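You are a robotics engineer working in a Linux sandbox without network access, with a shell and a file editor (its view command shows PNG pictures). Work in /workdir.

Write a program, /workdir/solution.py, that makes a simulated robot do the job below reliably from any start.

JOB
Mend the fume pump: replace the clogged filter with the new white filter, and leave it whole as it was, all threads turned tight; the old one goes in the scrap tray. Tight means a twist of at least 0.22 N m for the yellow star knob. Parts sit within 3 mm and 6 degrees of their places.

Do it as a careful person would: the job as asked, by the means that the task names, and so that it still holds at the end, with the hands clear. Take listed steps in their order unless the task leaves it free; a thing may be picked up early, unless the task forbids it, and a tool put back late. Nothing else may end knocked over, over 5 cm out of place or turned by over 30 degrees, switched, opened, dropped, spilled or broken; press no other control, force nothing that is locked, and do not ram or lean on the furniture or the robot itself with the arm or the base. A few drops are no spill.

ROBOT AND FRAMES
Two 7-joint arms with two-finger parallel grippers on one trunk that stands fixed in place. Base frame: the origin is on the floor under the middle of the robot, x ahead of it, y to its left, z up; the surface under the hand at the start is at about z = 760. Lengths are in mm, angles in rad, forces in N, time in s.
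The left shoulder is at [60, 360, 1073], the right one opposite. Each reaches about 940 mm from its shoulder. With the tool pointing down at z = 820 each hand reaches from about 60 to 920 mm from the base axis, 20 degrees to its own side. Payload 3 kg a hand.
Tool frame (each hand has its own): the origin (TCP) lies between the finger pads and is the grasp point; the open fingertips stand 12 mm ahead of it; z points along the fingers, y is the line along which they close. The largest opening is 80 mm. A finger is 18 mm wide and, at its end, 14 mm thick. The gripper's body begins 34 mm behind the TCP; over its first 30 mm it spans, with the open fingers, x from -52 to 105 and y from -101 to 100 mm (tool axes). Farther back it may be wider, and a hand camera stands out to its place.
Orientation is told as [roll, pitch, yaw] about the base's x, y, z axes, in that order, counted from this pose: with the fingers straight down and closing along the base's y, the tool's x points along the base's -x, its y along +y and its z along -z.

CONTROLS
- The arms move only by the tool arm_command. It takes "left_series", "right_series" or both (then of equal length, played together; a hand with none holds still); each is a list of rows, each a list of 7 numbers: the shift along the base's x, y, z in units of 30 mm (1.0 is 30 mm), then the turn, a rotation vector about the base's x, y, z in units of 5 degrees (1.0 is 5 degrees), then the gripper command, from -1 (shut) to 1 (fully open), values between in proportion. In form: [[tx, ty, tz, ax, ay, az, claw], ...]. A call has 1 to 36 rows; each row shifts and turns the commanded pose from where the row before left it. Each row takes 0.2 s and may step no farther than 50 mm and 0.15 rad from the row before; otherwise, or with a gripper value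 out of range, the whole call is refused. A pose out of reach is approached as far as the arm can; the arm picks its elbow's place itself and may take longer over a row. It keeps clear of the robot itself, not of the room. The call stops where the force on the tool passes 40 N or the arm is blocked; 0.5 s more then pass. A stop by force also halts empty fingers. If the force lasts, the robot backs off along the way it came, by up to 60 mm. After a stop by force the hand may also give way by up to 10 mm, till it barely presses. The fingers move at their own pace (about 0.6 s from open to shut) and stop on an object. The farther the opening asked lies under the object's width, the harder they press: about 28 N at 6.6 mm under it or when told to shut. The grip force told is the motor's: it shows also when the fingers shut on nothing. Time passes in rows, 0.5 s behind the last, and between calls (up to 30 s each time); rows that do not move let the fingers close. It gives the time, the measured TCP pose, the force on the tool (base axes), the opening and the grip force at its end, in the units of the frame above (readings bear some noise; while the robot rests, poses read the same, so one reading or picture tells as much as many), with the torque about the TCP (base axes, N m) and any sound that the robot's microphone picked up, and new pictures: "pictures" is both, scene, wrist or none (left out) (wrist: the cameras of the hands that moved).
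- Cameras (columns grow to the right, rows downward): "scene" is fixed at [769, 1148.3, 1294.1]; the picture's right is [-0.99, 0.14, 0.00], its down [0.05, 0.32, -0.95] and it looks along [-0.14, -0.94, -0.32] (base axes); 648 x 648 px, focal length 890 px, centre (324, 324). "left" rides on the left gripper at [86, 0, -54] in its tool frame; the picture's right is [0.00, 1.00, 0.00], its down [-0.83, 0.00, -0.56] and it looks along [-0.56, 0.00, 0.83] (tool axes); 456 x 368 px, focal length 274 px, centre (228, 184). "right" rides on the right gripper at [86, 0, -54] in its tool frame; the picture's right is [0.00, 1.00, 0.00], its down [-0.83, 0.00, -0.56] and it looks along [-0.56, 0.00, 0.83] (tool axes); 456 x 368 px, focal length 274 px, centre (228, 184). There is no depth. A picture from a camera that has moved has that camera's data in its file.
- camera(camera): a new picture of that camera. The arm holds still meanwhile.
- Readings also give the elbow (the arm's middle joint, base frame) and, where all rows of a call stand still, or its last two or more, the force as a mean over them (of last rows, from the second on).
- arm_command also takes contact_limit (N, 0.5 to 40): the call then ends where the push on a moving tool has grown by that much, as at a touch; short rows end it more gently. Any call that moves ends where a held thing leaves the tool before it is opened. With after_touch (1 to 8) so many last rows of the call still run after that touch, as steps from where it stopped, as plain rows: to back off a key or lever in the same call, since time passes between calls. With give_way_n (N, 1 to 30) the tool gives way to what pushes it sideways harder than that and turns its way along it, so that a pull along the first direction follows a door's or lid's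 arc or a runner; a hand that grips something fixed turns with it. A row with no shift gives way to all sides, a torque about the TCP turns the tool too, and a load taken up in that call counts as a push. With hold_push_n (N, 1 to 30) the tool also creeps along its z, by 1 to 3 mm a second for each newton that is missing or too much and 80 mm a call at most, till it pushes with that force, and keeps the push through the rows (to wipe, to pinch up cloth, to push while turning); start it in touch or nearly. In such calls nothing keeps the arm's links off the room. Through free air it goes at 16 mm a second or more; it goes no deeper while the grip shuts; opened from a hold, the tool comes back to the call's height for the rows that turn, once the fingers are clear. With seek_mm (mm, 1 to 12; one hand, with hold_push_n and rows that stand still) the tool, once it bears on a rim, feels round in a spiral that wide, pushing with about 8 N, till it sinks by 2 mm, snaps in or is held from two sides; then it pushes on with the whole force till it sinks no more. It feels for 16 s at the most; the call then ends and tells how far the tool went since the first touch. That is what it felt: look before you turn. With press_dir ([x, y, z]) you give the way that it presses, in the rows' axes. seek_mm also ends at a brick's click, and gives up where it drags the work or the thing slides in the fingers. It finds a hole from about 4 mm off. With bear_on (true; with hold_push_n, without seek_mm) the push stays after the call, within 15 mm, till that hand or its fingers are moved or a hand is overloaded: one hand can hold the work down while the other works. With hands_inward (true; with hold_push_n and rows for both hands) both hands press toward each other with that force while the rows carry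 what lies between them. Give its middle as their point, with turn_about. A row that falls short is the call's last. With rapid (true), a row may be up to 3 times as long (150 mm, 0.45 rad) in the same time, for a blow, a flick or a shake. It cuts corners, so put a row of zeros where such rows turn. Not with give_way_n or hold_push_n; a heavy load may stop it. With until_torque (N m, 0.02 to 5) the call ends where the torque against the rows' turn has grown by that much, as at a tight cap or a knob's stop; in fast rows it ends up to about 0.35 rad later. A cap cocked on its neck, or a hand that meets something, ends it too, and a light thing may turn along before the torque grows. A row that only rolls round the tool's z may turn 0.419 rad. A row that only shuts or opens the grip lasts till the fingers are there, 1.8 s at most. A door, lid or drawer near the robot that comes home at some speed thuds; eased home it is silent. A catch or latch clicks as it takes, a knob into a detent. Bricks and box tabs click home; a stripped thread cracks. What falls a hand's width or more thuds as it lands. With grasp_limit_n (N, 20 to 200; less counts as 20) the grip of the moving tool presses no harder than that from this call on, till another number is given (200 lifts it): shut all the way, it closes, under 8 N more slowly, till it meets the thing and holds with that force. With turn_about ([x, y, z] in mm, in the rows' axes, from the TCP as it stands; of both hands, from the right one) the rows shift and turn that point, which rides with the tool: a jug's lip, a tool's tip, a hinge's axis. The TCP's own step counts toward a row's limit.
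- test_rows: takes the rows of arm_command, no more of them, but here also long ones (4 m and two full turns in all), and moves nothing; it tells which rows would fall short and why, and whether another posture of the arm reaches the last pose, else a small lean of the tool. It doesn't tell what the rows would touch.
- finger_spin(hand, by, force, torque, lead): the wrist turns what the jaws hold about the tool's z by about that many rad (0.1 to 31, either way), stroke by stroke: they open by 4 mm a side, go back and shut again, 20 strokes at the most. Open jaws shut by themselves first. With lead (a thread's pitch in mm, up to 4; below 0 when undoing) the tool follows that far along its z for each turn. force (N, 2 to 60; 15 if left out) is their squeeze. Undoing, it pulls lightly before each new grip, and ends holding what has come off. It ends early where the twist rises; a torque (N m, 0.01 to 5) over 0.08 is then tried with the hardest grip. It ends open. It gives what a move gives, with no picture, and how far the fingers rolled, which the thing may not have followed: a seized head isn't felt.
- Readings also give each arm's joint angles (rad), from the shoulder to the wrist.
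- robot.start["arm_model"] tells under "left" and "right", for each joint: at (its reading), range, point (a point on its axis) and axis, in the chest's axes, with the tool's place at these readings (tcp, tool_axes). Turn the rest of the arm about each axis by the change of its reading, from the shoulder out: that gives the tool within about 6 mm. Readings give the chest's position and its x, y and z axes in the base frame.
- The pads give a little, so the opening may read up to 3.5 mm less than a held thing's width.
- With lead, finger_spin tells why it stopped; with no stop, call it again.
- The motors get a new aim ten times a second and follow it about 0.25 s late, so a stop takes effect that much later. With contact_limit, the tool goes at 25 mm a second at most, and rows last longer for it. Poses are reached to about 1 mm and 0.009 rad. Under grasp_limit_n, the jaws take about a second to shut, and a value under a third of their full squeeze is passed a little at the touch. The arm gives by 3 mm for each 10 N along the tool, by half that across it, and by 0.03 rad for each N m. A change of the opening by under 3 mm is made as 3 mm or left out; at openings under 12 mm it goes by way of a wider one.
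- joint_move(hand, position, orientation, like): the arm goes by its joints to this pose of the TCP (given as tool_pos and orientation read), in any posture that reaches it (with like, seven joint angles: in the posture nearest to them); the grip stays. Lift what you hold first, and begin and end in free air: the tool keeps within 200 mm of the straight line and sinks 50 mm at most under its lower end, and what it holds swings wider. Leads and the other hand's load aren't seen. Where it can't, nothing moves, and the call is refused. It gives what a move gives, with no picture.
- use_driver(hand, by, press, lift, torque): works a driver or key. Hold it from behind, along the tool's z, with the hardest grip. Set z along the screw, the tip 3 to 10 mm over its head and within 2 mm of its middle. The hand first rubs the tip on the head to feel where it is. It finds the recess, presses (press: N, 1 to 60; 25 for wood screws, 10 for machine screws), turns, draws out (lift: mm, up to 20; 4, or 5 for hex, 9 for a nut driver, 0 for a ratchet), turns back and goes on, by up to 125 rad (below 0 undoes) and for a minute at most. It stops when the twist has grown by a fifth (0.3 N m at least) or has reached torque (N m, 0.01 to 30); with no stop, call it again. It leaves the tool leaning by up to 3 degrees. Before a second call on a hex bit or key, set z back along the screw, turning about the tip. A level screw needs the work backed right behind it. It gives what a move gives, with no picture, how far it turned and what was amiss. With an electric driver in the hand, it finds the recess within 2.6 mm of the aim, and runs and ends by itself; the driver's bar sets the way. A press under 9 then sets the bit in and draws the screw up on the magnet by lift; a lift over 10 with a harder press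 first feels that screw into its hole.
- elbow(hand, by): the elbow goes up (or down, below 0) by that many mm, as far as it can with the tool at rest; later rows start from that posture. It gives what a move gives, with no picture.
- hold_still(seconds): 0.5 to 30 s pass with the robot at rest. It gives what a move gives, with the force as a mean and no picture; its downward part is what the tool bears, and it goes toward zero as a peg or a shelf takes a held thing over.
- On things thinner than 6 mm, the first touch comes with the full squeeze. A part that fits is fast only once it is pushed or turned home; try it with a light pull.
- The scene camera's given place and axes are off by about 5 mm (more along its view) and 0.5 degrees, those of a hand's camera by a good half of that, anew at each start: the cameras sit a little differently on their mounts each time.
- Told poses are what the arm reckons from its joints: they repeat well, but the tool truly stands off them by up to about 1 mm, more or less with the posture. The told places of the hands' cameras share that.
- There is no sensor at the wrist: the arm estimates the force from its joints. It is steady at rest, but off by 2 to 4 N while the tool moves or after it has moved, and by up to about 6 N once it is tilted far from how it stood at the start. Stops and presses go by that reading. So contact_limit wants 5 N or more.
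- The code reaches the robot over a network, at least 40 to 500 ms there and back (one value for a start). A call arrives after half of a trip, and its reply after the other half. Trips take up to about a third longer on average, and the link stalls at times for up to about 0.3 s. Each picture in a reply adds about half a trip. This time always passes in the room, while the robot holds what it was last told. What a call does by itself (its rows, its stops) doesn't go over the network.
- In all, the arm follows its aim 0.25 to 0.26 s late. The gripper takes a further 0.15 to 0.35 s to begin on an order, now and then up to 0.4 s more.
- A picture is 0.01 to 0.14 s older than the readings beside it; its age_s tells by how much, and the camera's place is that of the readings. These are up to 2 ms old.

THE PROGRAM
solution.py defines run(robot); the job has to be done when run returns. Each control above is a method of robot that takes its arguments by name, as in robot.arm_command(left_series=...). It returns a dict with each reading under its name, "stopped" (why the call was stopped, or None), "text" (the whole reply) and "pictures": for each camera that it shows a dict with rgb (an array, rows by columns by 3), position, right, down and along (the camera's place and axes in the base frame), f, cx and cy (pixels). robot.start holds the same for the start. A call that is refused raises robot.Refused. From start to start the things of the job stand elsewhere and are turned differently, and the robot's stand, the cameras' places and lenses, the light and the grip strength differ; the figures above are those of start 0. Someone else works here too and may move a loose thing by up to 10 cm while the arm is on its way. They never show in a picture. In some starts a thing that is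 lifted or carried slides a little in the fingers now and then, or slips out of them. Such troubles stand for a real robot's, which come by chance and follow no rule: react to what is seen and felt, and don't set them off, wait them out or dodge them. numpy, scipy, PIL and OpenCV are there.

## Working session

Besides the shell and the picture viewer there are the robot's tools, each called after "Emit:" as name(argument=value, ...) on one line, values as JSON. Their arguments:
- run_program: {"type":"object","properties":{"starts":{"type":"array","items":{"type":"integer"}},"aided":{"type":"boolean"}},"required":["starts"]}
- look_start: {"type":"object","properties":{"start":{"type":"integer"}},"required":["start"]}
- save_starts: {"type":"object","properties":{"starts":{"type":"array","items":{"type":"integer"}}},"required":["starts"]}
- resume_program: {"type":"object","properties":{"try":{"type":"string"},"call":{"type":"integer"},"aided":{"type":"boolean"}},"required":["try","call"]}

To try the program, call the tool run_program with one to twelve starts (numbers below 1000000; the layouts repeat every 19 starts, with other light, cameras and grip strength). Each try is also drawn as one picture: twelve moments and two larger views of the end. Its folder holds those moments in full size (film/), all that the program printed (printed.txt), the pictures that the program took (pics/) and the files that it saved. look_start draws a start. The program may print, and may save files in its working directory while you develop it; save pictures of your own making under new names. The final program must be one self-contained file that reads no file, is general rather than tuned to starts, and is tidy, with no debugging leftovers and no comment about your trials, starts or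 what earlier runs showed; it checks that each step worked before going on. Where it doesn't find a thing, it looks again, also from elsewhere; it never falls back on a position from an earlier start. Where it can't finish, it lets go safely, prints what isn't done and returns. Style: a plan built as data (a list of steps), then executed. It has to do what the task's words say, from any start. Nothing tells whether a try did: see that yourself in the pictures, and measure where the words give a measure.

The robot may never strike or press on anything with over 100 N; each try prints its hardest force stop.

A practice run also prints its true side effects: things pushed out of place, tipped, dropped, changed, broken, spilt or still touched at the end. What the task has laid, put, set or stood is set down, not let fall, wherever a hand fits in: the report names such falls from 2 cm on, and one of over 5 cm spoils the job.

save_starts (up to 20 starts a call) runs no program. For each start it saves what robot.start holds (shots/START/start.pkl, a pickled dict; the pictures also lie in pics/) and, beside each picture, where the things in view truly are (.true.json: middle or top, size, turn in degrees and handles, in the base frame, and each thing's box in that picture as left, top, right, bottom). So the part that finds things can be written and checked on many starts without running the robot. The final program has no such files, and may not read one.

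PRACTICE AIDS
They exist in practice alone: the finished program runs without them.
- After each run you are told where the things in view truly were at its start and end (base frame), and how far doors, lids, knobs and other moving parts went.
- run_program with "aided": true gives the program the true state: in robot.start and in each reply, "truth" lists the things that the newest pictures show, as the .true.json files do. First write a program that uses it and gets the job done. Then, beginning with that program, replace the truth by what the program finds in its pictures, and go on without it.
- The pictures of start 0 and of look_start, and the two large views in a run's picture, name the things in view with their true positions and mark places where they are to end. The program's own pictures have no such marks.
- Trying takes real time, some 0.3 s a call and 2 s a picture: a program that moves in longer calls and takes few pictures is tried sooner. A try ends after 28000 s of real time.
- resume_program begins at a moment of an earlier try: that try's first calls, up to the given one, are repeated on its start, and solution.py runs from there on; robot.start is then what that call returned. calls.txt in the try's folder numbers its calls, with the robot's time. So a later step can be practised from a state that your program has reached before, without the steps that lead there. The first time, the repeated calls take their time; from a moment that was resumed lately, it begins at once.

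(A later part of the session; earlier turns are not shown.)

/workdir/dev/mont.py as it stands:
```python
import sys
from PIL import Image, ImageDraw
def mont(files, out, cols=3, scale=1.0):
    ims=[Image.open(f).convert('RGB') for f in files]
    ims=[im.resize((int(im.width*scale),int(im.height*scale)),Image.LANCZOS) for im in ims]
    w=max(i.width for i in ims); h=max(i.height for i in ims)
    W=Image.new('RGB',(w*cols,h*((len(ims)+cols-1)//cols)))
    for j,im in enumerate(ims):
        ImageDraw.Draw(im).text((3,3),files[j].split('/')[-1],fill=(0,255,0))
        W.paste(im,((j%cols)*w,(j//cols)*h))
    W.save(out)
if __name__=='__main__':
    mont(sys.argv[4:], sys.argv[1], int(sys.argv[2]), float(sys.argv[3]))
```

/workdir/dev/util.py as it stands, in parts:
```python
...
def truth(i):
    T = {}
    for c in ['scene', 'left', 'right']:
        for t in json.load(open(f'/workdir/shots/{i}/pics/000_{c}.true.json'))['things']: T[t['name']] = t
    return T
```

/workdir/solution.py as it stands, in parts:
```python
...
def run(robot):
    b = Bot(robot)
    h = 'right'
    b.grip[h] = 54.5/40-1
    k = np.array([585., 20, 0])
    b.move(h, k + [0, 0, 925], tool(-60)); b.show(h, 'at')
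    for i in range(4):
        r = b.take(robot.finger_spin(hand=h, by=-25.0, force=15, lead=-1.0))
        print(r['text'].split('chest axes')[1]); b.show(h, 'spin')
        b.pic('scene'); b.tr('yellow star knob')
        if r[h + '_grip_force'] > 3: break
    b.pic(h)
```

View /workdir/tmp/z.png

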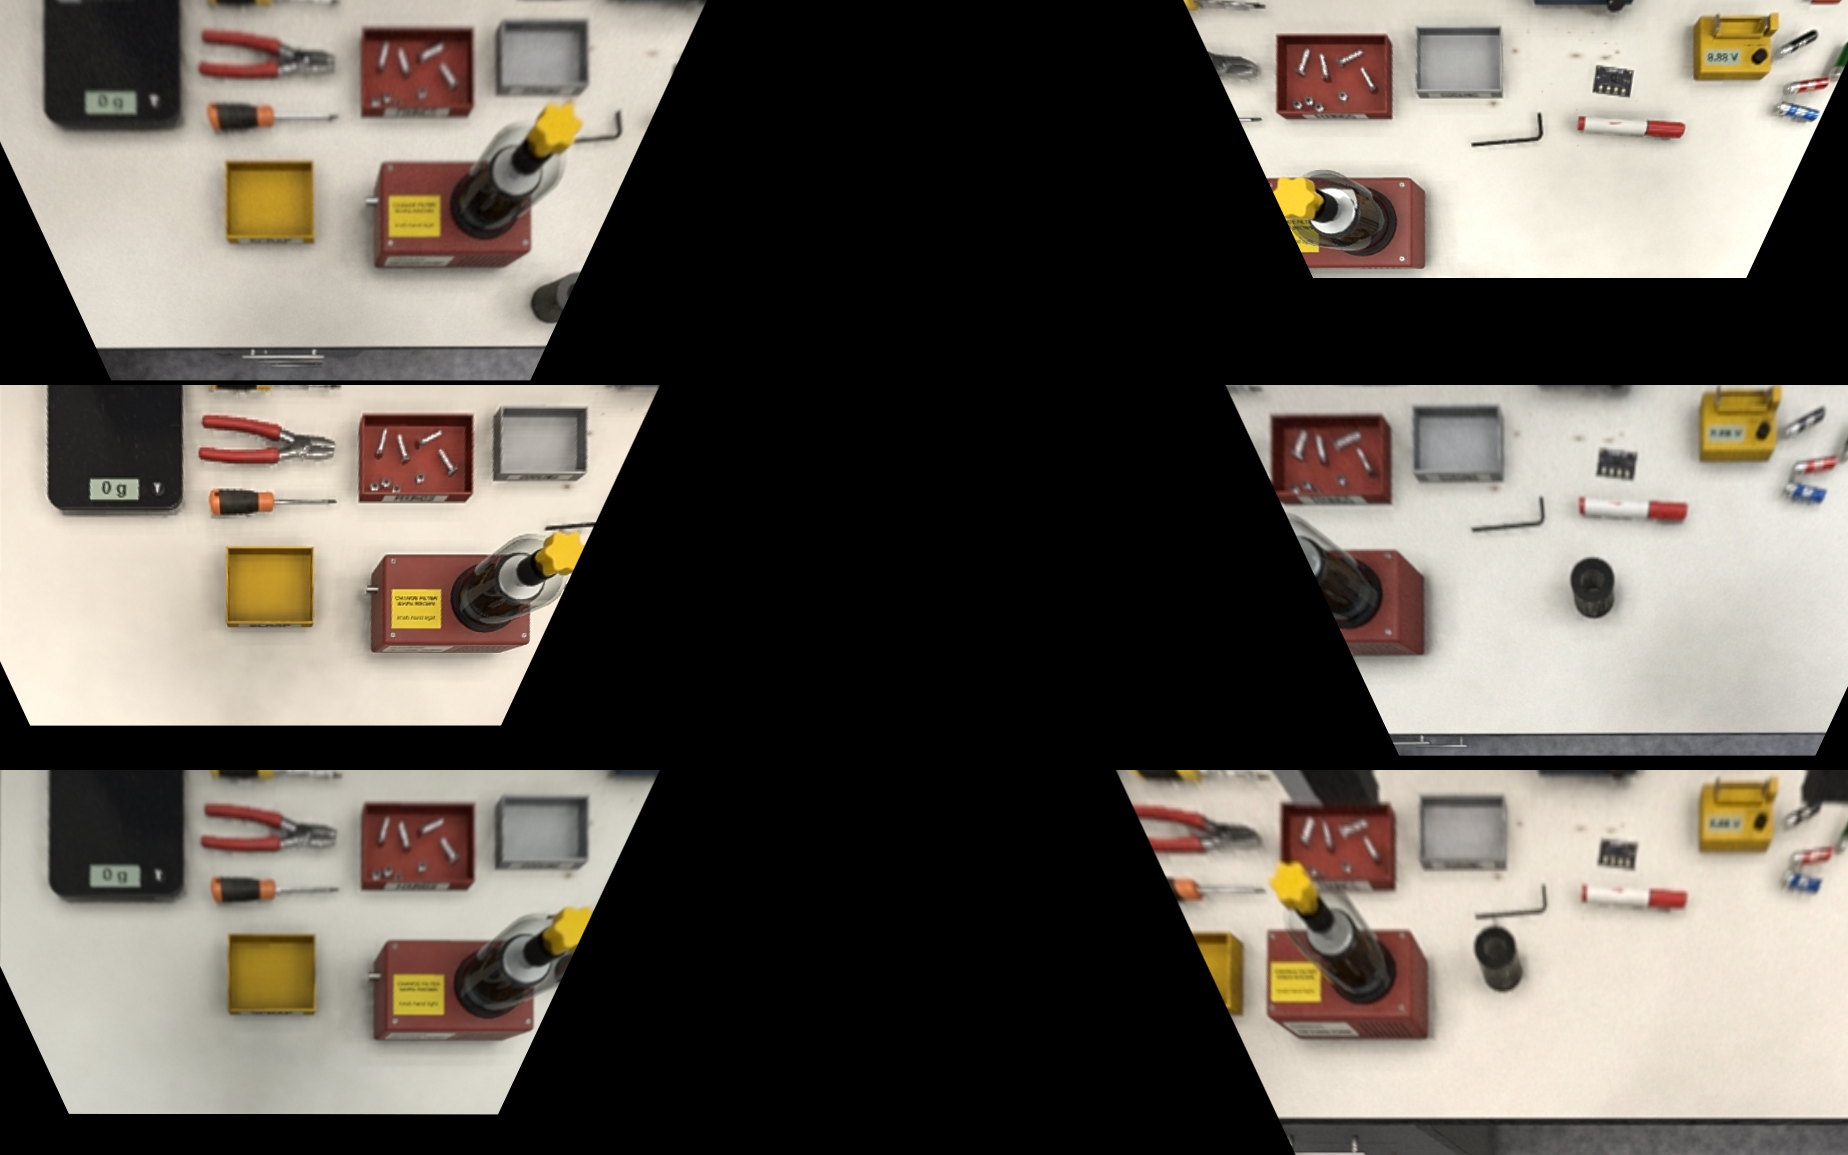

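```bash
cd /workdir; cat > dev/lib0.py <<'EOF'
import numpy as np, pickle, json
from scipy.spatial.transform import Rotation as Rot
R0 = np.diag([-1.0, 1.0, -1.0])
def rpy2R(o): return Rot.from_euler('xyz', o).as_matrix() @ R0
def tool(yaw=0.0, lean=0.0):
    return Rot.from_euler('z', yaw, degrees=True).as_matrix() @ Rot.from_euler('y', -lean, degrees=True).as_matrix() @ R0
SH = {'left': np.array([60, 360, 1073.]), 'right': np.array([60, -360, 1073.])}
class Bot:
    def __init__(s, robot):
        s.r = robot; s.st = dict(robot.start); s.grip = {h: (robot.start[h+'_finger_gap']/40-1 if s.st[h+'_grip_force']<3 else -1.0) for h in ('left','right')}; s.truth = {}
        s.grip = {h: float(np.clip(g,-1,1)) for h,g in s.grip.items()}
        s.log = []
        s.take(robot.start)
    def take(s, r):
        s.st.update(r); s.last = r
        t = r.get('truth')
        if t:
            if isinstance(t, dict): t = t.get('things', t)
            for x in t: s.truth[x['name']] = x
        if r.get('pictures'): s.log.append(dict(r))
        return r
    def pos(s, h): return np.array(s.st[h + '_tool_pos'], float)
    def R(s, h): return rpy2R(s.st[h + '_orientation'])
    def yaw(s, h):
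        d = s.pos(h) - SH[h]; az = np.arctan2(d[1], d[0]); q7 = s.st[h + '_joint angles'][6]
        est = az - q7 + 0.2 if h == 'right' else az + q7 - 0.2
        y = s.st[h + '_orientation'][2]
        return np.degrees(y + 2*np.pi*np.round((est - y)/(2*np.pi)))
    def show(s, h, tag=''):
        st = s.st
        print(f"[{st['time_s']:.1f}] {tag} {h[0]} p={st[h+'_tool_pos']} o={st[h+'_orientation']} F={st[h+'_force']} Tz={st[h+'_ft_torque'][2]} gap={st[h+'_finger_gap']} gf={st[h+'_grip_force']} q={np.round(st[h+'_joint angles'],2).tolist()} {s.last.get('stopped') or ''} {s.last['text'].split('chest axes')[1].split(']]')[1].strip() if 'chest axes' in s.last['text'] else ''}")
    def move(s, h, p=None, yaw=None, lean=None, gap=None, step=45.0, pics='none', hold=0, **kw):
        p0, Ra, y0 = s.pos(h), s.R(h), s.yaw(h)
        l0 = -np.degrees(s.st[h + '_orientation'][1])
        p = p0 if p is None else np.array(p, float)
        yaw = y0 if yaw is None else yaw; lean = l0 if lean is None else lean
        if gap is not None: s.grip[h] = float(np.clip(gap / 40 - 1, -1, 1))
        d = p - p0
        n = int(max(1, np.ceil(np.linalg.norm(d) / step), np.ceil(np.hypot(yaw - y0, lean - l0) / 7.5)))
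        rows = []; Rp = Ra
        for i in range(1, n + 1):
            Rn = tool(y0 + (yaw - y0) * i / n, l0 + (lean - l0) * i / n)
            w = Rot.from_matrix(Rn @ Rp.T).as_rotvec()
            if np.linalg.norm(w) > 0.149: w *= 0.149/np.linalg.norm(w)
            Rp = Rot.from_rotvec(w).as_matrix() @ Rp
            rows.append(list(d / n / 30) + list(np.degrees(w) / 5) + [s.grip[h]])
        rows += [[0]*6+[s.grip[h]]]*hold
        return s.rows(h, rows, pics, **kw)
    def rows(s, h, rows, pics='none', **kw):
        rows = [[float(x) for x in r] for r in rows]
        for i in range(0, len(rows), 36):
            r = s.take(s.r.arm_command(**{h + '_series': rows[i:i + 36]}, pictures=pics if i + 36 >= len(rows) else 'none', **kw))
            if r['stopped']: break
        return r
    def roll(s, h, deg, dz=0.0, rate=23.0, **kw):
        n = int(np.ceil(abs(deg) / rate)); z = -s.R(h)[:, 2]
        return s.rows(h, [list(z*dz/n/30) + list(z*deg/n/5) + [s.grip[h]]]*n, **kw)
    def jaws(s, h, gap, **kw):
        s.grip[h] = float(np.clip(gap / 40 - 1, -1, 1))
        return s.take(s.r.arm_command(**{h + '_series': [[0]*6+[s.grip[h]]]}, pictures='none', **kw))
    def pic(s, c): return s.take(s.r.camera(camera=c))
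    def tr(s, *names):
        for n in names:
            t = s.truth.get(n, {}); print('   TRUE', n, t.get('centre'), 'yaw', t.get('yaw'), 'tilt', t.get('tilt'), t.get('foot_top_z'))
    def save(s, name='log.pkl'):
        pickle.dump(s.log, open(name, 'wb'))
EOF
cat > dev/e3.py <<'EOF'
KNOB, COVER, DISC, OLD, NEW = 'yellow star knob', 'clear cover', 'clamp disc', 'clogged filter', 'white filter'
def run(robot):
    b = Bot(robot)
    try: go(b, robot)
    finally: b.save()
def go(b, robot):
    h = 'right'
    P = np.array([585., 20, 0]); Z = lambda z: np.array([0, 0, z], float)
    def at(xy, z): return np.array([xy[0], xy[1], z], float)
    def down(h, xy, z, yaw, lean, name, limit=6):
        b.move(h, at(xy, z), yaw, lean, step=4, contact_limit=limit, pics='wrist'); b.show(h, 'down'); b.tr(name)
    def pick(h, xy, z, yaw, lean, gap, name, high):
        b.move(h, at(xy, high), yaw, lean, gap=gap, pics='wrist'); b.show(h, 'over ' + name); b.tr(name)
        b.move(h, at(xy, z + 25), yaw, lean, pics='wrist')
        down(h, xy, z, yaw, lean, name, 10)
        b.jaws(h, 0); b.show(h, 'shut')
        b.move(h, at(xy, z + 15), yaw, lean, step=8, pics='wrist'); b.show(h, 'lift'); b.tr(name)
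        b.move(h, at(xy, high), yaw, lean, step=25, pics='wrist'); b.show(h, 'up'); b.tr(name)
    def put(h, xy, z, yaw, lean, gap, name, high):
        b.move(h, at(xy, high), yaw, lean, pics='wrist'); b.show(h, 'carry ' + name); b.tr(name)
        b.move(h, at(xy, z + 10), yaw, lean, pics='wrist')
        down(h, xy, z - 5, yaw, lean, name)
        b.jaws(h, gap); b.show(h, 'open')
        b.move(h, at(xy, z + 50), yaw, lean, pics='wrist'); b.tr(name)
    K, C, D = (600, -380), (620, -190), (520, -250)
    b.move(h, at(P, 960), None, 0, pics='wrist'); b.show(h, 'knob up')
    b.roll(h, 0 - b.yaw(h)); b.show(h, 'rolled')
    put(h, K, 782, 0, 0, 60, KNOB, 960)
    b.move(h, at(K, 960), 0, 0, pics='wrist')
    pick(h, P, 903, 20, 0, 60, COVER, 1005)
    b.move(h, at(C, 1005), 0, 0)
    put(h, C, 843, 0, 0, 60, COVER, 900)
    b.move(h, at(C, 960), 0, 0, pics='wrist')
    pick(h, P, 886.5, 20, 0, 50, DISC, 945)
    put(h, D, 776.5, 0, 0, 50, DISC, 945)
    b.move(h, at(D, 900), 0, 0, pics='wrist')
    b.move(h, at((480, -200), 900), 0, 0, pics='wrist')
    g = 'left'
    pick(g, P, 872, -30, 30, 80, OLD, 975)
    put(g, (615, 265), 872 - 64, 0, 30, 80, OLD, 975)
    b.move(g, (500, 300, 1000), 0, 0, pics='both')
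    N = (489, -95)
    pick(h, N, 874 - 66, 30, 30, 80, NEW, 975)
    b.move(h, at(P, 975), 30, 30, pics='wrist'); b.tr(NEW)
    b.move(h, at(P, 930), 30, 30, step=15, contact_limit=8, pics='wrist'); b.show(h, 'in'); b.tr(NEW)
    down(h, P, 868, 30, 30, NEW)
    b.jaws(h, 80); b.move(h, at(P, 950), 30, 30, pics='wrist'); b.tr(NEW)
    b.move(h, at(D, 950), 0, 0)
    pick(h, D, 776.5, 0, 0, 50, DISC, 945)
    b.move(h, at(P, 945), 20, 0, pics='wrist'); b.tr(DISC)
    b.move(h, at(P, 932), 20, 0, pics='wrist')
    down(h, P, 883, 20, 0, DISC)
    if b.pos(h)[2] > 892:
        b.rows(h, [[0]*6+[-1]]*2, hold_push_n=8, seek_mm=5); b.show(h, 'seek')
        down(h, b.pos(h), 883, 20, 0, DISC)
    b.jaws(h, 50); b.move(h, at(P, 960), 20, 0, pics='wrist'); b.tr(DISC)
    b.move(h, at(C, 960), 0, 0)
    pick(h, C, 843, 0, 0, 60, COVER, 1005)
    b.move(h, at(P, 1005), 20, 0, pics='wrist'); b.tr(COVER)
    b.move(h, at(P, 935), 20, 0, step=15, contact_limit=8, pics='wrist'); b.show(h, 'in'); b.tr(COVER)
    down(h, P, 899, 20, 0, COVER)
    if b.pos(h)[2] > 906:
        b.rows(h, [[0]*6+[-1]]*2, hold_push_n=8, seek_mm=5); b.show(h, 'seek')
        down(h, b.pos(h), 899, 20, 0, COVER)
    b.jaws(h, 60); b.move(h, at(P, 960), 20, 0, pics='wrist'); b.tr(COVER)
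    b.move(h, at(K, 960), 0, 0)
    pick(h, K, 782, 0, 0, 60, KNOB, 960)
    b.move(h, at(P, 960), 20, 0, pics='wrist'); b.tr(KNOB)
    b.roll(h, 255 - b.yaw(h)); b.show(h, 'rolled')
    b.move(h, at(P, 938), 255, 0, pics='wrist'); b.show(h, 'over')
    down(h, P, 922, 255, 0, KNOB)
    for i in range(2):
        b.roll(h, -300, -0.83, until_torque=0.3); b.show(h, 'stroke'); b.pic('scene'); b.tr(KNOB)
        b.move(h, b.pos(h) + Z(4), step=2, contact_limit=6); b.show(h, 'pull'); b.pic('scene'); b.tr(KNOB)
        if i == 0:
            b.move(h, at(P, 922), None, 0, step=2, contact_limit=5); b.show(h, 'back')
            b.jaws(h, 48); b.show(h, 'open')
            b.roll(h, 300); b.show(h, 'return'); b.pic('scene'); b.tr(KNOB)
            b.jaws(h, 0); b.show(h, 'shut')
EOF
cat dev/lib0.py dev/e3.py > solution.py; python3 -c "import ast;ast.parse(open('solution.py').read())"
```

```text
(no output)
```

Emit:
resume_program(try="003_start3", call=31, aided=true)

```text
start 3: the program ran to its end; ended at 523 s after 105 calls; force stops 0; side effects: pump knob is still touched; picture: runs/004_start3/film.png
truly, at the start (base frame, mm): white filter middle [489.0, -95.0, 782.0], turned 102.0 degrees; clamp disc middle [585.0, 20.0, 877.0], turned -90.0 degrees; clear cover middle [585.0, 20.0, 861.0], turned -90.0 degrees; yellow star knob middle [585.0, 20.0, 912.0], turned -90.0 degrees; clogged filter middle [585.0, 20.0, 848.0], turned -90.0 degrees; scrap tray top [615.0, 265.0, 762.0], turned -90.0 degrees; fume pump middle [585.0, 57.0, 836.0], turned -90.0 degrees; hex key middle [715.0, -140.0, 762.0], turned -85.0 degrees; scrap tray middle [615.0, 265.0, 770.0], turned -90.0 degrees; marker pen middle [715.0, -300.0, 769.0], turned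 -94.0 degrees; cooling tray middle [800.0, -80.0, 768.0], turned -90.0 degrees; pasted lamp board middle [780.0, -280.0, 762.0], turned -98.0 degrees; cross screwdriver middle [725.0, 260.0, 772.0], turned -87.0 degrees; reflow plate dial middle [867.0, -278.0, 785.0], turned to 0.0 degrees (shut 0.0, open 120.0); bolt middle [778.0, 38.0, 768.0], turned 28.0 degrees; nut middle [747.0, 131.0, 765.0], turned -90.0 degrees
truly, at the end (base frame, mm): white filter middle [585.0, 20.0, 848.0], turned 101.0 degrees; clamp disc middle [585.0, 20.0, 877.0], turned -92.0 degrees; clear cover middle [586.0, 20.0, 861.0], turned -89.0 degrees; yellow star knob middle [585.0, 20.0, 916.0], turned 135.0 degrees; clogged filter middle [615.0, 264.0, 784.0], turned -60.0 degrees; scrap tray top [615.0, 265.0, 762.0], turned -90.0 degrees; fume pump middle [585.0, 57.0, 836.0], turned -90.0 degrees; nut middle [743.0, 103.0, 765.0], turned -50.0 degrees; nut middle [758.0, 72.0, 765.0], turned -30.0 degrees; bolt middle [778.0, 38.0, 768.0], turned 28.0 degrees; nut middle [752.0, 116.0, 765.0], turned -70.0 degrees; nut middle [747.0, 131.0, 765.0], turned -90.0 degrees; fixings tray middle [780.0, 80.0, 769.0], turned -90.0 degrees; scrap tray middle [615.0, 265.0, 770.0], turned -90.0 degrees; hex key middle [715.0, -140.0, 762.0], turned -85.0 degrees; bolt middle [794.0, 95.0, 768.0], turned 13.0 degrees
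truly, parts that move: reflow plate dial turns from 0 (shut) to 120 (open) degrees: 0 at the start, 0 to 0 on the way, 0 at the end; cell tester button slides from 0 (shut) to 7 (open) mm: -0 at the start, -0 to -0 on the way, -0 at the end; cell tester contact slides from 0 (shut) to 7 (open) mm: -0 at the start, -0 to -0 on the way, -0 at the end; parts scale tare button slides from 0 (shut) to 2 (open) mm: -0 at the start, -0 to -0 on the way, -0 at the end
3 q=[-0.11, 0.65, 0.85, 1.79, -0.58, 0.98, 1.76]  
   TRUE yellow star knob [585.0, 20.0, 917.0] yaw 68.0 tilt 0 [906.0, 928.0]
[507.2] pull r p=[585.0, 19.7, 927.6] o=[-0.003, -0.007, -0.77] F=[-0.6, 0.0, -0.1] Tz=0.13 gap=32.7 gf=31.6 q=[-0.11, 0.65, 0.85, 1.78, -0.58, 0.98, 1.75] stopped in row 2 (right hand): the force on the tool changed by as much as was asked; the commanded pose now lies on the row's line, as far along as the tool got stopped in row 2 (right hand): the force on the tool changed by as much as was asked; the commanded pose now lies on the row's line, as far along as the tool got
   TRUE yellow star knob [585.0, 20.0, 917.0] yaw 68.0 tilt 0 [906.0, 928.0]
[509.1] back r p=[585.0, 19.6, 927.6] o=[0.0, -0.007, -0.787] F=[-0.2, 0.5, -0.5] Tz=0.03 gap=32.7 gf=31.7 q=[-0.1, 0.64, 0.84, 1.79, -0.58, 0.98, 1.77] stopped in row 3 (right hand): the force on the tool changed by as much as was asked; the commanded pose now lies on the row's line, as far along as the tool got stopped in row 3 (right hand): the force on the tool changed by as much as was asked; the commanded pose now lies on the row's line, as far along as the tool got
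[510.6] open r p=[585.2, 19.5, 927.7] o=[0.004, 0.005, -0.787] F=[-0.4, 0.2, -0.5] Tz=-0.03 gap=47.7 gf=0.1 q=[-0.11, 0.64, 0.85, 1.79, -0.57, 0.97, 1.76]  
[514.2] return r p=[584.8, 19.6, 927.5] o=[-0.009, 0.002, -1.827] F=[-0.7, 0.9, 1.2] Tz=0.08 gap=47.7 gf=0.0 q=[-0.41, 1.19, 1.43, 1.72, -1.2, 1.38, -3.21]  
   TRUE yellow star knob [585.0, 20.0, 917.0] yaw 68.0 tilt 0 [906.0, 928.0]
[516.7] shut r p=[584.9, 19.6, 927.5] o=[-0.007, 0.0, -1.829] F=[-0.9, 0.6, 1.3] Tz=0.06 gap=32.5 gf=31.9 q=[-0.41, 1.19, 1.42, 1.72, -1.2, 1.38, -3.2]  
[520.4] stroke r p=[584.6, 19.9, 926.6] o=[0.003, 0.007, -0.785] F=[-2.3, -0.6, 0.4] Tz=0.13 gap=31.0 gf=27.4 q=[-0.1, 0.64, 0.84, 1.79, -0.56, 0.96, 1.75]  
   TRUE yellow star knob [585.0, 20.0, 916.0] yaw 135.0 tilt 0 [905.0, 927.0]
[522.3] pull r p=[584.6, 19.9, 926.6] o=[0.004, 0.005, -0.782] F=[-1.1, -0.3, 0.1] Tz=0.06 gap=31.0 gf=26.9 q=[-0.1, 0.64, 0.84, 1.79, -0.56, 0.96, 1.75] stopped in row 2 (right hand): the force on the tool changed by as much as was asked; the commanded pose now lies on the row's line, as far along as the tool got stopped in row 2 (right hand): the force on the tool changed by as much as was asked; the commanded pose now lies on the row's line, as far along as the tool got
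   TRUE yellow star knob [585.0, 20.0, 916.0] yaw 135.0 tilt 0 [905.0, 927.0]
```

```bash
ls /workdir/runs /workdir/runs/004*
```

```text
/workdir/runs:
002_start3
003_start3
004_start3

/workdir/runs/004_start3:
calls.txt
film
film.png
log.pkl
pics
printed.txt
solution.py
```

```bash
cd /workdir; sed -E 's/stopped in row ([0-9]+) \(([a-z]+) hand\): the force on the tool changed by as much as was asked; the commanded pose now lies on the row.s line, as far along as the tool got/TOUCH/g; s/ q=\[[^]]*\]//' runs/004_start3/printed.txt | cut -c1-190; grep -c . runs/004_start3/calls.txt; ls runs/004_start3/pics/*.png | wc -l
```

```text
[312.4] knob up r p=[584.8, 20.0, 960.1] o=[-0.002, -0.002, -1.862] F=[-0.2, -0.2, -0.1] Tz=-0.05 gap=33.4 gf=31.5  
[315.9] rolled r p=[584.3, 20.5, 959.9] o=[-0.002, 0.003, 0.012] F=[-1.3, 0.0, -0.6] Tz=0.04 gap=33.4 gf=31.2  
[319.3] carry yellow star knob r p=[600.2, -379.7, 960.0] o=[0.003, 0.0, -0.012] F=[0.2, -0.4, 0.0] Tz=-0.07 gap=33.4 gf=30.7  
   TRUE yellow star knob [601.0, -379.0, 949.0] yaw 108.0 tilt 1 [938.0, 961.0]
[323.9] down r p=[599.7, -380.1, 781.4] o=[-0.003, 0.002, 0.0] F=[-1.0, 0.8, -0.2] Tz=0.15 gap=33.2 gf=31.2 TOUCH TOUCH
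   TRUE yellow star knob [600.0, -380.0, 771.0] yaw 109.0 tilt 0 [760.0, 782.0]
[325.5] open r p=[599.7, -380.2, 781.4] o=[-0.003, 0.002, 0.0] F=[-1.0, 0.8, -0.2] Tz=0.14 gap=60.2 gf=0.0  
   TRUE yellow star knob [600.0, -380.0, 771.0] yaw 109.0 tilt 0 [760.0, 782.0]
[331.2] over clear cover r p=[585.7, 20.5, 1005.6] o=[-0.002, 0.0, 0.349] F=[-1.3, 0.4, 1.0] Tz=-0.06 gap=60.2 gf=0.1  
   TRUE clear cover [585.0, 20.0, 861.0] yaw -90.0 tilt 0 [820.0, 901.0]
[335.2] down r p=[584.9, 19.7, 903.8] o=[0.002, -0.002, 0.349] F=[-0.8, 0.0, 0.1] Tz=0.04 gap=60.2 gf=0.1  
   TRUE clear cover [585.0, 20.0, 861.0] yaw -90.0 tilt 0 [820.0, 901.0]
[336.9] shut r p=[585.0, 19.7, 903.8] o=[0.002, -0.002, 0.349] F=[-1.2, -0.1, 0.1] Tz=0.03 gap=27.0 gf=31.9  
[338.2] lift r p=[585.0, 20.1, 918.3] o=[-0.005, 0.005, 0.349] F=[0.0, -0.2, -0.8] Tz=-0.01 gap=27.0 gf=31.8  
   TRUE clear cover [585.0, 20.0, 875.0] yaw -90.0 tilt 1 [834.0, 916.0]
[340.0] up r p=[584.7, 20.0, 1005.2] o=[0.002, 0.0, 0.349] F=[-0.9, -0.3, -1.2] Tz=0.07 gap=27.0 gf=32.1  
   TRUE clear cover [585.0, 20.0, 962.0] yaw -90.0 tilt 0 [921.0, 1002.0]
[345.1] carry clear cover r p=[620.0, -191.3, 900.0] o=[0.004, -0.004, 0.002] F=[-0.3, 0.3, -0.5] Tz=0.01 gap=27.0 gf=32.2  
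   TRUE clear cover [620.0, -191.0, 857.0] yaw -110.0 tilt 0 [816.0, 897.0]
[348.4] down r p=[620.7, -189.6, 843.7] o=[0.002, 0.0, 0.002] F=[0.3, 0.7, 1.0] Tz=0.01 gap=26.8 gf=31.8 TOUCH TOUCH
   TRUE clear cover [621.0, -190.0, 801.0] yaw -110.0 tilt 0 [760.0, 841.0]
[350.3] open r p=[620.6, -189.7, 843.7] o=[0.002, 0.0, 0.002] F=[0.1, 0.6, 0.5] Tz=0.01 gap=59.9 gf=0.0  
   TRUE clear cover [621.0, -190.0, 800.0] yaw -110.0 tilt 0 [760.0, 841.0]
[355.3] over clamp disc r p=[584.5, 20.3, 945.2] o=[-0.007, 0.0, 0.351] F=[-0.4, 0.1, 0.5] Tz=-0.11 gap=49.8 gf=0.0  
   TRUE clamp disc [585.0, 20.0, 877.0] yaw -90.0 tilt 0 [870.0, 884.0]
[359.1] down r p=[585.2, 20.1, 886.6] o=[0.0, 0.0, 0.349] F=[-0.6, -0.1, 0.6] Tz=0.11 gap=49.8 gf=0.1  
   TRUE clamp disc [585.0, 20.0, 877.0] yaw -90.0 tilt 0 [870.0, 884.0]
[361.4] shut r p=[585.3, 19.9, 886.2] o=[0.0, 0.0, 0.349] F=[-0.5, 0.0, 0.7] Tz=0.11 gap=18.1 gf=32.2  
[362.7] lift r p=[585.1, 20.1, 901.1] o=[0.0, 0.0, 0.349] F=[0.1, 0.6, 0.1] Tz=-0.04 gap=18.1 gf=31.9  
   TRUE clamp disc [585.0, 20.0, 892.0] yaw -91.0 tilt 0 [885.0, 899.0]
[364.1] up r p=[585.0, 20.0, 944.9] o=[-0.002, 0.0, 0.349] F=[0.1, 1.0, -0.6] Tz=0.07 gap=18.1 gf=32.2  
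   TRUE clamp disc [584.0, 20.0, 936.0] yaw -91.0 tilt 0 [929.0, 943.0]
[366.5] carry clamp disc r p=[519.3, -250.4, 945.0] o=[0.002, -0.002, -0.003] F=[0.3, -0.2, 0.5] Tz=-0.11 gap=18.1 gf=31.9  
   TRUE clamp disc [519.0, -250.0, 936.0] yaw -111.0 tilt 0 [929.0, 943.0]
[370.4] down r p=[520.4, -249.9, 776.2] o=[0.002, -0.003, -0.002] F=[-0.1, 1.0, 0.4] Tz=0.02 gap=18.1 gf=32.0 TOUCH TOUCH
   TRUE clamp disc [520.0, -250.0, 767.0] yaw -111.0 tilt 0 [760.0, 774.0]
[372.0] open r p=[520.4, -249.9, 776.2] o=[-0.007, 0.0, -0.002] F=[-0.5, 1.0, 0.5] Tz=-0.02 gap=50.0 gf=0.2  
   TRUE clamp disc [520.0, -250.0, 767.0] yaw -111.0 tilt 0 [760.0, 774.0]
[379.3] over clogged filter l p=[584.9, 20.3, 975.6] o=[0.0, -0.525, -0.523] F=[1.6, -0.8, -1.4] Tz=0.08 gap=80.0 gf=0.0  
   TRUE clogged filter [585.0, 20.0, 848.0] yaw -90.0 tilt 0 [826.0, 870.0]
[383.4] down l p=[585.2, 20.3, 871.6] o=[0.0, -0.525, -0.524] F=[-0.4, -0.1, 0.8] Tz=0.15 gap=80.0 gf=0.1  
   TRUE clogged filter [585.0, 20.0, 848.0] yaw -90.0 tilt 0 [826.0, 870.0]
[386.5] shut l p=[585.3, 20.3, 871.8] o=[0.004, -0.525, -0.526] F=[-0.5, 0.0, 2.6] Tz=0.07 gap=51.1 gf=31.7  
[387.7] lift l p=[584.8, 19.4, 885.8] o=[-0.002, -0.517, -0.523] F=[-0.2, -0.1, -1.6] Tz=0.08 gap=51.1 gf=31.8  
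   TRUE clogged filter [584.0, 18.0, 862.0] yaw -90.0 tilt 1 [840.0, 884.0]
[389.9] up l p=[585.0, 20.1, 975.0] o=[0.002, -0.525, -0.524] F=[1.6, -0.5, 0.0] Tz=0.07 gap=51.1 gf=32.2  
   TRUE clogged filter [584.0, 19.0, 951.0] yaw -90.0 tilt 0 [929.0, 973.0]
[392.2] carry clogged filter l p=[615.3, 264.7, 975.4] o=[-0.004, -0.525, 0.0] F=[2.0, -1.6, -0.3] Tz=0.08 gap=51.1 gf=32.1  
   TRUE clogged filter [615.0, 264.0, 952.0] yaw -60.0 tilt 0 [930.0, 974.0]
[396.0] down l p=[615.3, 265.5, 808.6] o=[0.0, -0.518, 0.0] F=[-0.8, -2.7, 0.7] Tz=0.19 gap=51.1 gf=32.4 TOUCH TOUCH
   TRUE clogged filter [615.0, 264.0, 785.0] yaw -60.0 tilt 0 [762.0, 807.0]
[397.6] open l p=[615.3, 265.5, 808.5] o=[0.0, -0.518, 0.0] F=[-0.7, -2.6, 0.6] Tz=0.2 gap=80.0 gf=0.1  
   TRUE clogged filter [615.0, 264.0, 784.0] yaw -60.0 tilt 0 [762.0, 806.0]
[403.7] over white filter r p=[490.0, -95.0, 974.9] o=[0.0, -0.525, 0.529] F=[-0.5, 0.0, 0.1] Tz=-0.11 gap=80.0 gf=0.1  
   TRUE white filter [489.0, -95.0, 782.0] yaw 102.0 tilt 0 [760.0, 804.0]
[409.0] down r p=[488.5, -94.9, 807.2] o=[-0.002, -0.518, 0.527] F=[-0.7, 0.9, 0.3] Tz=-0.1 gap=80.0 gf=0.0  
   TRUE white filter [489.0, -95.0, 782.0] yaw 102.0 tilt 0 [760.0, 804.0]
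[411.3] shut r p=[488.6, -94.8, 807.2] o=[-0.002, -0.52, 0.527] F=[-0.6, 0.8, 0.2] Tz=-0.1 gap=50.0 gf=32.2  
[412.6] lift r p=[488.8, -95.4, 823.3] o=[0.005, -0.525, 0.522] F=[-1.5, 0.2, 0.0] Tz=-0.15 gap=50.0 gf=32.3  
   TRUE white filter [489.0, -95.0, 798.0] yaw 102.0 tilt 1 [776.0, 820.0]
[415.5] up r p=[489.4, -94.7, 975.3] o=[0.0, -0.521, 0.516] F=[-0.2, -0.3, 0.4] Tz=-0.08 gap=50.0 gf=31.8  
   TRUE white filter [490.0, -94.0, 950.0] yaw 102.0 tilt 0 [928.0, 972.0]
   TRUE white filter [585.0, 21.0, 950.0] yaw 102.0 tilt 0 [928.0, 972.0]
[420.2] in r p=[585.0, 19.8, 929.9] o=[-0.002, -0.527, 0.529] F=[-1.2, 0.8, -0.5] Tz=-0.07 gap=50.0 gf=32.3  
   TRUE white filter [585.0, 20.0, 905.0] yaw 102.0 tilt 0 [883.0, 927.0]
[424.5] down r p=[585.9, 19.9, 873.5] o=[0.003, -0.52, 0.516] F=[-0.5, 0.2, 0.8] Tz=0.0 gap=50.0 gf=31.1 TOUCH TOUCH
   TRUE white filter [586.0, 20.0, 848.0] yaw 102.0 tilt 0 [826.0, 870.0]
   TRUE white filter [585.0, 20.0, 848.0] yaw 101.0 tilt 0 [826.0, 870.0]
[431.7] over clamp disc r p=[520.6, -250.2, 945.0] o=[-0.005, 0.002, 0.0] F=[-0.5, 0.2, -0.5] Tz=0.06 gap=50.0 gf=0.1  
   TRUE clamp disc [520.0, -250.0, 767.0] yaw -111.0 tilt 0 [760.0, 774.0]
[436.0] down r p=[519.6, -250.6, 776.0] o=[0.002, -0.007, 0.0] F=[-0.1, 0.6, 0.3] Tz=-0.08 gap=50.0 gf=0.1  
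   TRUE clamp disc [520.0, -250.0, 767.0] yaw -111.0 tilt 0 [760.0, 774.0]
[437.8] shut r p=[519.5, -250.5, 776.0] o=[0.002, -0.007, 0.0] F=[-0.2, 0.7, 0.2] Tz=-0.09 gap=17.9 gf=32.1  
[439.1] lift r p=[519.2, -250.2, 791.5] o=[-0.005, 0.004, -0.002] F=[-0.3, 0.5, -1.3] Tz=0.01 gap=17.9 gf=31.8  
   TRUE clamp disc [520.0, -250.0, 783.0] yaw -112.0 tilt 1 [776.0, 790.0]
[441.4] up r p=[520.0, -250.3, 944.7] o=[0.004, 0.002, -0.002] F=[0.8, 0.3, -0.2] Tz=0.02 gap=17.9 gf=31.9  
   TRUE clamp disc [520.0, -250.0, 936.0] yaw -112.0 tilt 0 [929.0, 943.0]
   TRUE clamp disc [586.0, 20.0, 936.0] yaw -91.0 tilt 0 [929.0, 943.0]
[449.0] down r p=[585.0, 20.1, 885.7] o=[0.003, 0.0, 0.353] F=[0.4, 1.4, -0.1] Tz=0.1 gap=17.9 gf=32.3 TOUCH TOUCH
   TRUE clamp disc [585.0, 20.0, 877.0] yaw -92.0 tilt 0 [870.0, 884.0]
   TRUE clamp disc [585.0, 20.0, 877.0] yaw -92.0 tilt 0 [870.0, 884.0]
[455.5] over clear cover r p=[619.8, -190.0, 1005.1] o=[-0.002, 0.002, 0.004] F=[-0.5, 0.9, -0.3] Tz=-0.12 gap=59.9 gf=0.1  
   TRUE clear cover [621.0, -190.0, 800.0] yaw -110.0 tilt 0 [760.0, 841.0]
[459.9] down r p=[619.4, -189.6, 843.9] o=[-0.003, -0.002, -0.005] F=[-0.3, 1.1, 1.6] Tz=0.13 gap=59.9 gf=0.1  
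   TRUE clear cover [621.0, -190.0, 800.0] yaw -110.0 tilt 0 [760.0, 841.0]
[462.2] shut r p=[619.5, -189.6, 843.6] o=[-0.003, -0.004, -0.005] F=[-0.5, 1.4, 1.0] Tz=0.07 gap=26.8 gf=31.9  
[463.6] lift r p=[619.6, -189.7, 858.2] o=[0.002, 0.005, 0.002] F=[-0.5, 2.3, -0.7] Tz=-0.04 gap=26.8 gf=31.9  
   TRUE clear cover [621.0, -189.0, 815.0] yaw -109.0 tilt 1 [774.0, 856.0]
[465.8] up r p=[620.7, -191.6, 1004.9] o=[0.004, 0.002, -0.002] F=[-0.5, 0.4, -0.6] Tz=-0.08 gap=26.8 gf=31.8  
   TRUE clear cover [622.0, -191.0, 962.0] yaw -109.0 tilt 0 [921.0, 1003.0]
   TRUE clear cover [586.0, 21.0, 962.0] yaw -89.0 tilt 0 [921.0, 1003.0]
[471.6] in r p=[584.4, 19.8, 934.5] o=[0.007, -0.002, 0.353] F=[-0.6, 1.0, 0.5] Tz=0.09 gap=26.8 gf=31.9  
   TRUE clear cover [585.0, 21.0, 891.0] yaw -89.0 tilt 1 [850.0, 932.0]
[474.7] down r p=[584.6, 19.8, 903.8] o=[-0.002, 0.003, 0.353] F=[-0.2, 1.0, 0.2] Tz=0.08 gap=26.8 gf=31.4 TOUCH TOUCH
   TRUE clear cover [585.0, 20.0, 861.0] yaw -89.0 tilt 0 [820.0, 901.0]
   TRUE clear cover [586.0, 20.0, 861.0] yaw -89.0 tilt 0 [820.0, 901.0]
[481.6] over yellow star knob r p=[600.1, -379.7, 960.1] o=[-0.006, 0.003, 0.002] F=[-1.0, 0.5, 1.1] Tz=0.05 gap=59.9 gf=0.0  
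   TRUE yellow star knob [600.0, -380.0, 771.0] yaw 109.0 tilt 0 [760.0, 782.0]
[485.9] down r p=[600.2, -380.5, 781.4] o=[0.002, -0.004, -0.002] F=[1.0, -0.4, 1.2] Tz=0.08 gap=59.9 gf=0.1  
   TRUE yellow star knob [600.0, -380.0, 771.0] yaw 109.0 tilt 0 [760.0, 782.0]
[488.0] shut r p=[600.3, -380.5, 781.5] o=[0.002, -0.006, -0.002] F=[0.8, -0.5, 1.2] Tz=0.08 gap=33.1 gf=31.5  
[489.3] lift r p=[600.6, -380.3, 796.3] o=[0.005, 0.002, 0.007] F=[0.4, -0.5, 0.3] Tz=0.14 gap=33.1 gf=32.5  
   TRUE yellow star knob [600.0, -380.0, 786.0] yaw 110.0 tilt 1 [775.0, 797.0]
[491.9] up r p=[598.7, -379.6, 961.0] o=[-0.005, 0.0, -0.001] F=[0.6, 0.5, -0.7] Tz=0.04 gap=33.1 gf=32.4  
   TRUE yellow star knob [599.0, -380.0, 950.0] yaw 110.0 tilt 1 [939.0, 962.0]
   TRUE yellow star knob [586.0, 20.0, 949.0] yaw 130.0 tilt 0 [938.0, 961.0]
[498.3] rolled r p=[585.9, 19.6, 960.1] o=[-0.007, 0.009, -1.843] F=[0.4, 0.6, 0.1] Tz=0.03 gap=33.1 gf=32.3  
[499.4] over r p=[584.8, 20.3, 938.1] o=[0.003, 0.0, -1.825] F=[-0.8, 0.7, 0.4] Tz=-0.01 gap=33.1 gf=32.2  
[501.3] down r p=[585.0, 19.8, 928.5] o=[0.002, 0.0, -1.827] F=[-0.8, 1.6, 1.7] Tz=0.15 gap=33.1 gf=31.5 TOUCH TOUCH
   TRUE yellow star knob [585.0, 20.0, 918.0] yaw 6.0 tilt 0 [907.0, 929.0]
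[505.2] stroke r p=[585.0, 19.7, 927.6] o=[0.0, -0.007, -0.777] F=[-0.3, 0.0, 2.4] Tz=0.14 gap=32.7 gf=32.3  
   TRUE yellow star knob [585.0, 20.0, 917.0] yaw 68.0 tilt 0 [906.0, 928.0]
[507.2] pull r p=[585.0, 19.7, 927.6] o=[-0.003, -0.007, -0.77] F=[-0.6, 0.0, -0.1] Tz=0.13 gap=32.7 gf=31.6 TOUCH TOUCH
   TRUE yellow star knob [585.0, 20.0, 917.0] yaw 68.0 tilt 0 [906.0, 928.0]
[509.1] back r p=[585.0, 19.6, 927.6] o=[0.0, -0.007, -0.787] F=[-0.2, 0.5, -0.5] Tz=0.03 gap=32.7 gf=31.7 TOUCH TOUCH
[510.6] open r p=[585.2, 19.5, 927.7] o=[0.004, 0.005, -0.787] F=[-0.4, 0.2, -0.5] Tz=-0.03 gap=47.7 gf=0.1  
[514.2] return r p=[584.8, 19.6, 927.5] o=[-0.009, 0.002, -1.827] F=[-0.7, 0.9, 1.2] Tz=0.08 gap=47.7 gf=0.0  
   TRUE yellow star knob [585.0, 20.0, 917.0] yaw 68.0 tilt 0 [906.0, 928.0]
[516.7] shut r p=[584.9, 19.6, 927.5] o=[-0.007, 0.0, -1.829] F=[-0.9, 0.6, 1.3] Tz=0.06 gap=32.5 gf=31.9  
[520.4] stroke r p=[584.6, 19.9, 926.6] o=[0.003, 0.007, -0.785] F=[-2.3, -0.6, 0.4] Tz=0.13 gap=31.0 gf=27.4  
   TRUE yellow star knob [585.0, 20.0, 916.0] yaw 135.0 tilt 0 [905.0, 927.0]
[522.3] pull r p=[584.6, 19.9, 926.6] o=[0.004, 0.005, -0.782] F=[-1.1, -0.3, 0.1] Tz=0.06 gap=31.0 gf=26.9 TOUCH TOUCH
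   TRUE yellow star knob [585.0, 20.0, 916.0] yaw 135.0 tilt 0 [905.0, 927.0]
136
79
```

View /workdir/runs/004_start3/film.png

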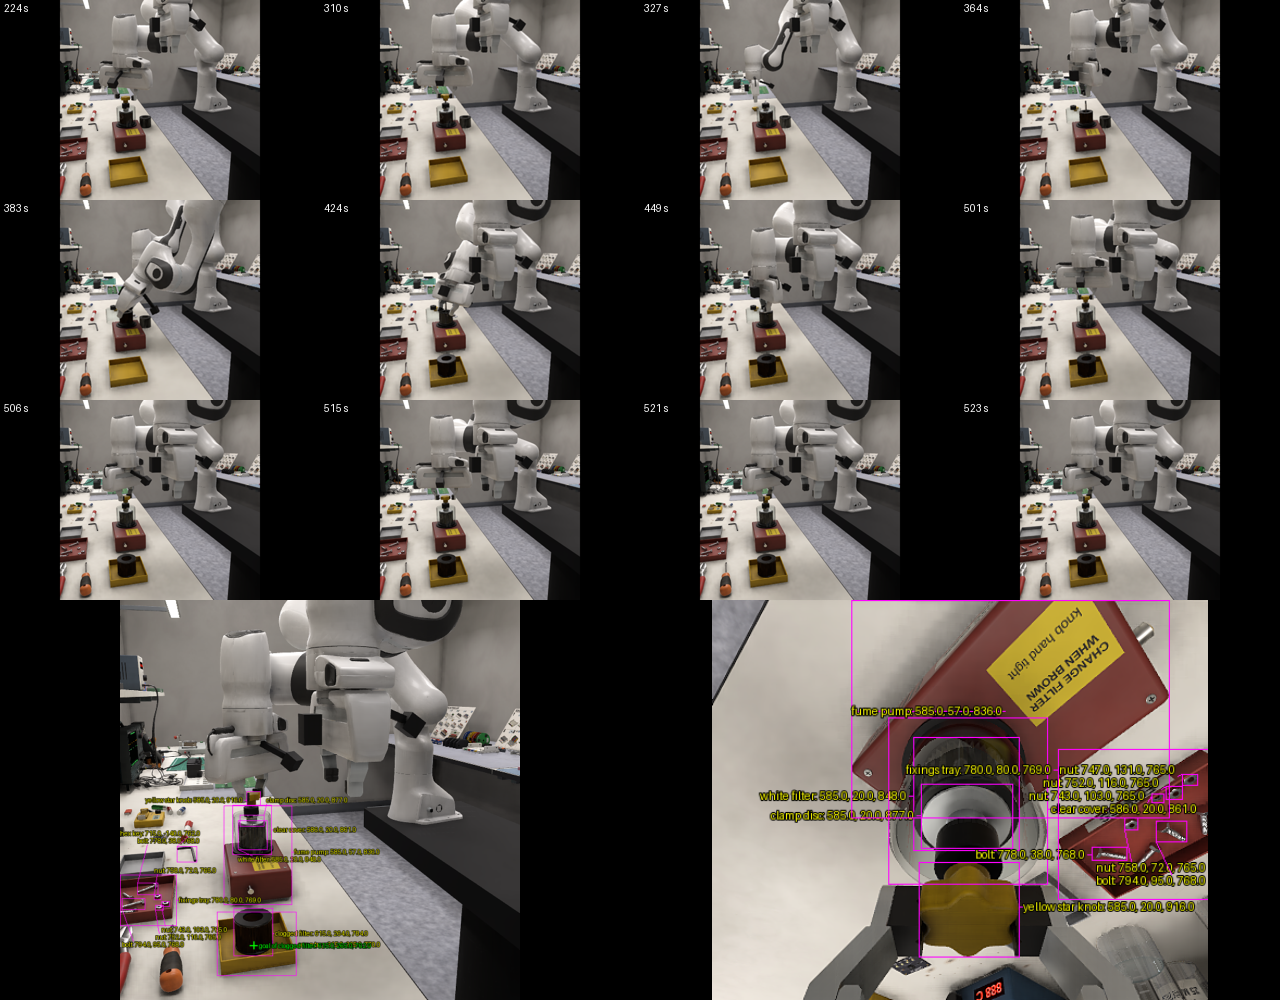

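```bash
cd /workdir; ls runs/004_start3/pics/*.png | grep -v scene | tr '\n' ' ' | sed 's#runs/004_start3/pics/##g'; F=$(ls runs/004_start3/pics/*.png | grep -v scene); python3 dev/mont.py tmp/z1.png 4 1.0 $(echo "$F" | sed -n 3,18p); python3 dev/mont.py tmp/z2.png 4 1.0 $(echo "$F" | sed -n 19,34p); python3 dev/mont.py tmp/z3.png 4 1.0 $(echo "$F" | sed -n 35,50p)
```

```text
047_right.png 048_right.png 050_right.png 051_right.png 052_right.png 054_right.png 056_right.png 057_right.png 058_right.png 059_right.png 061_right.png 062_right.png 064_right.png 066_right.png 067_right.png 069_right.png 070_right.png 071_right.png 072_right.png 073_right.png 075_right.png 076_right.png 078_right.png 079_right.png 080_right.png 082_right.png 083_right.png 084_right.png 085_left.png 086_left.png 087_left.png 090_left.png 091_left.png 092_left.png 093_left.png 094_left.png 096_left.png 097_left.png 098_right.png 099_right.png 100_right.png 102_right.png 103_right.png 104_right.png 105_right.png 106_right.png 109_right.png 111_right.png 112_right.png 113_right.png 115_right.png 116_right.png 117_right.png 118_right.png 119_right.png 122_right.png 124_right.png 125_right.png 126_right.png 128_right.png 129_right.png 130_right.png 131_right.png 132_right.png 135_right.png 137_right.png 138_right.png 139_right.png 141_right.png 142_right.png 143_right.png 145_right.png 146_right.png 
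```

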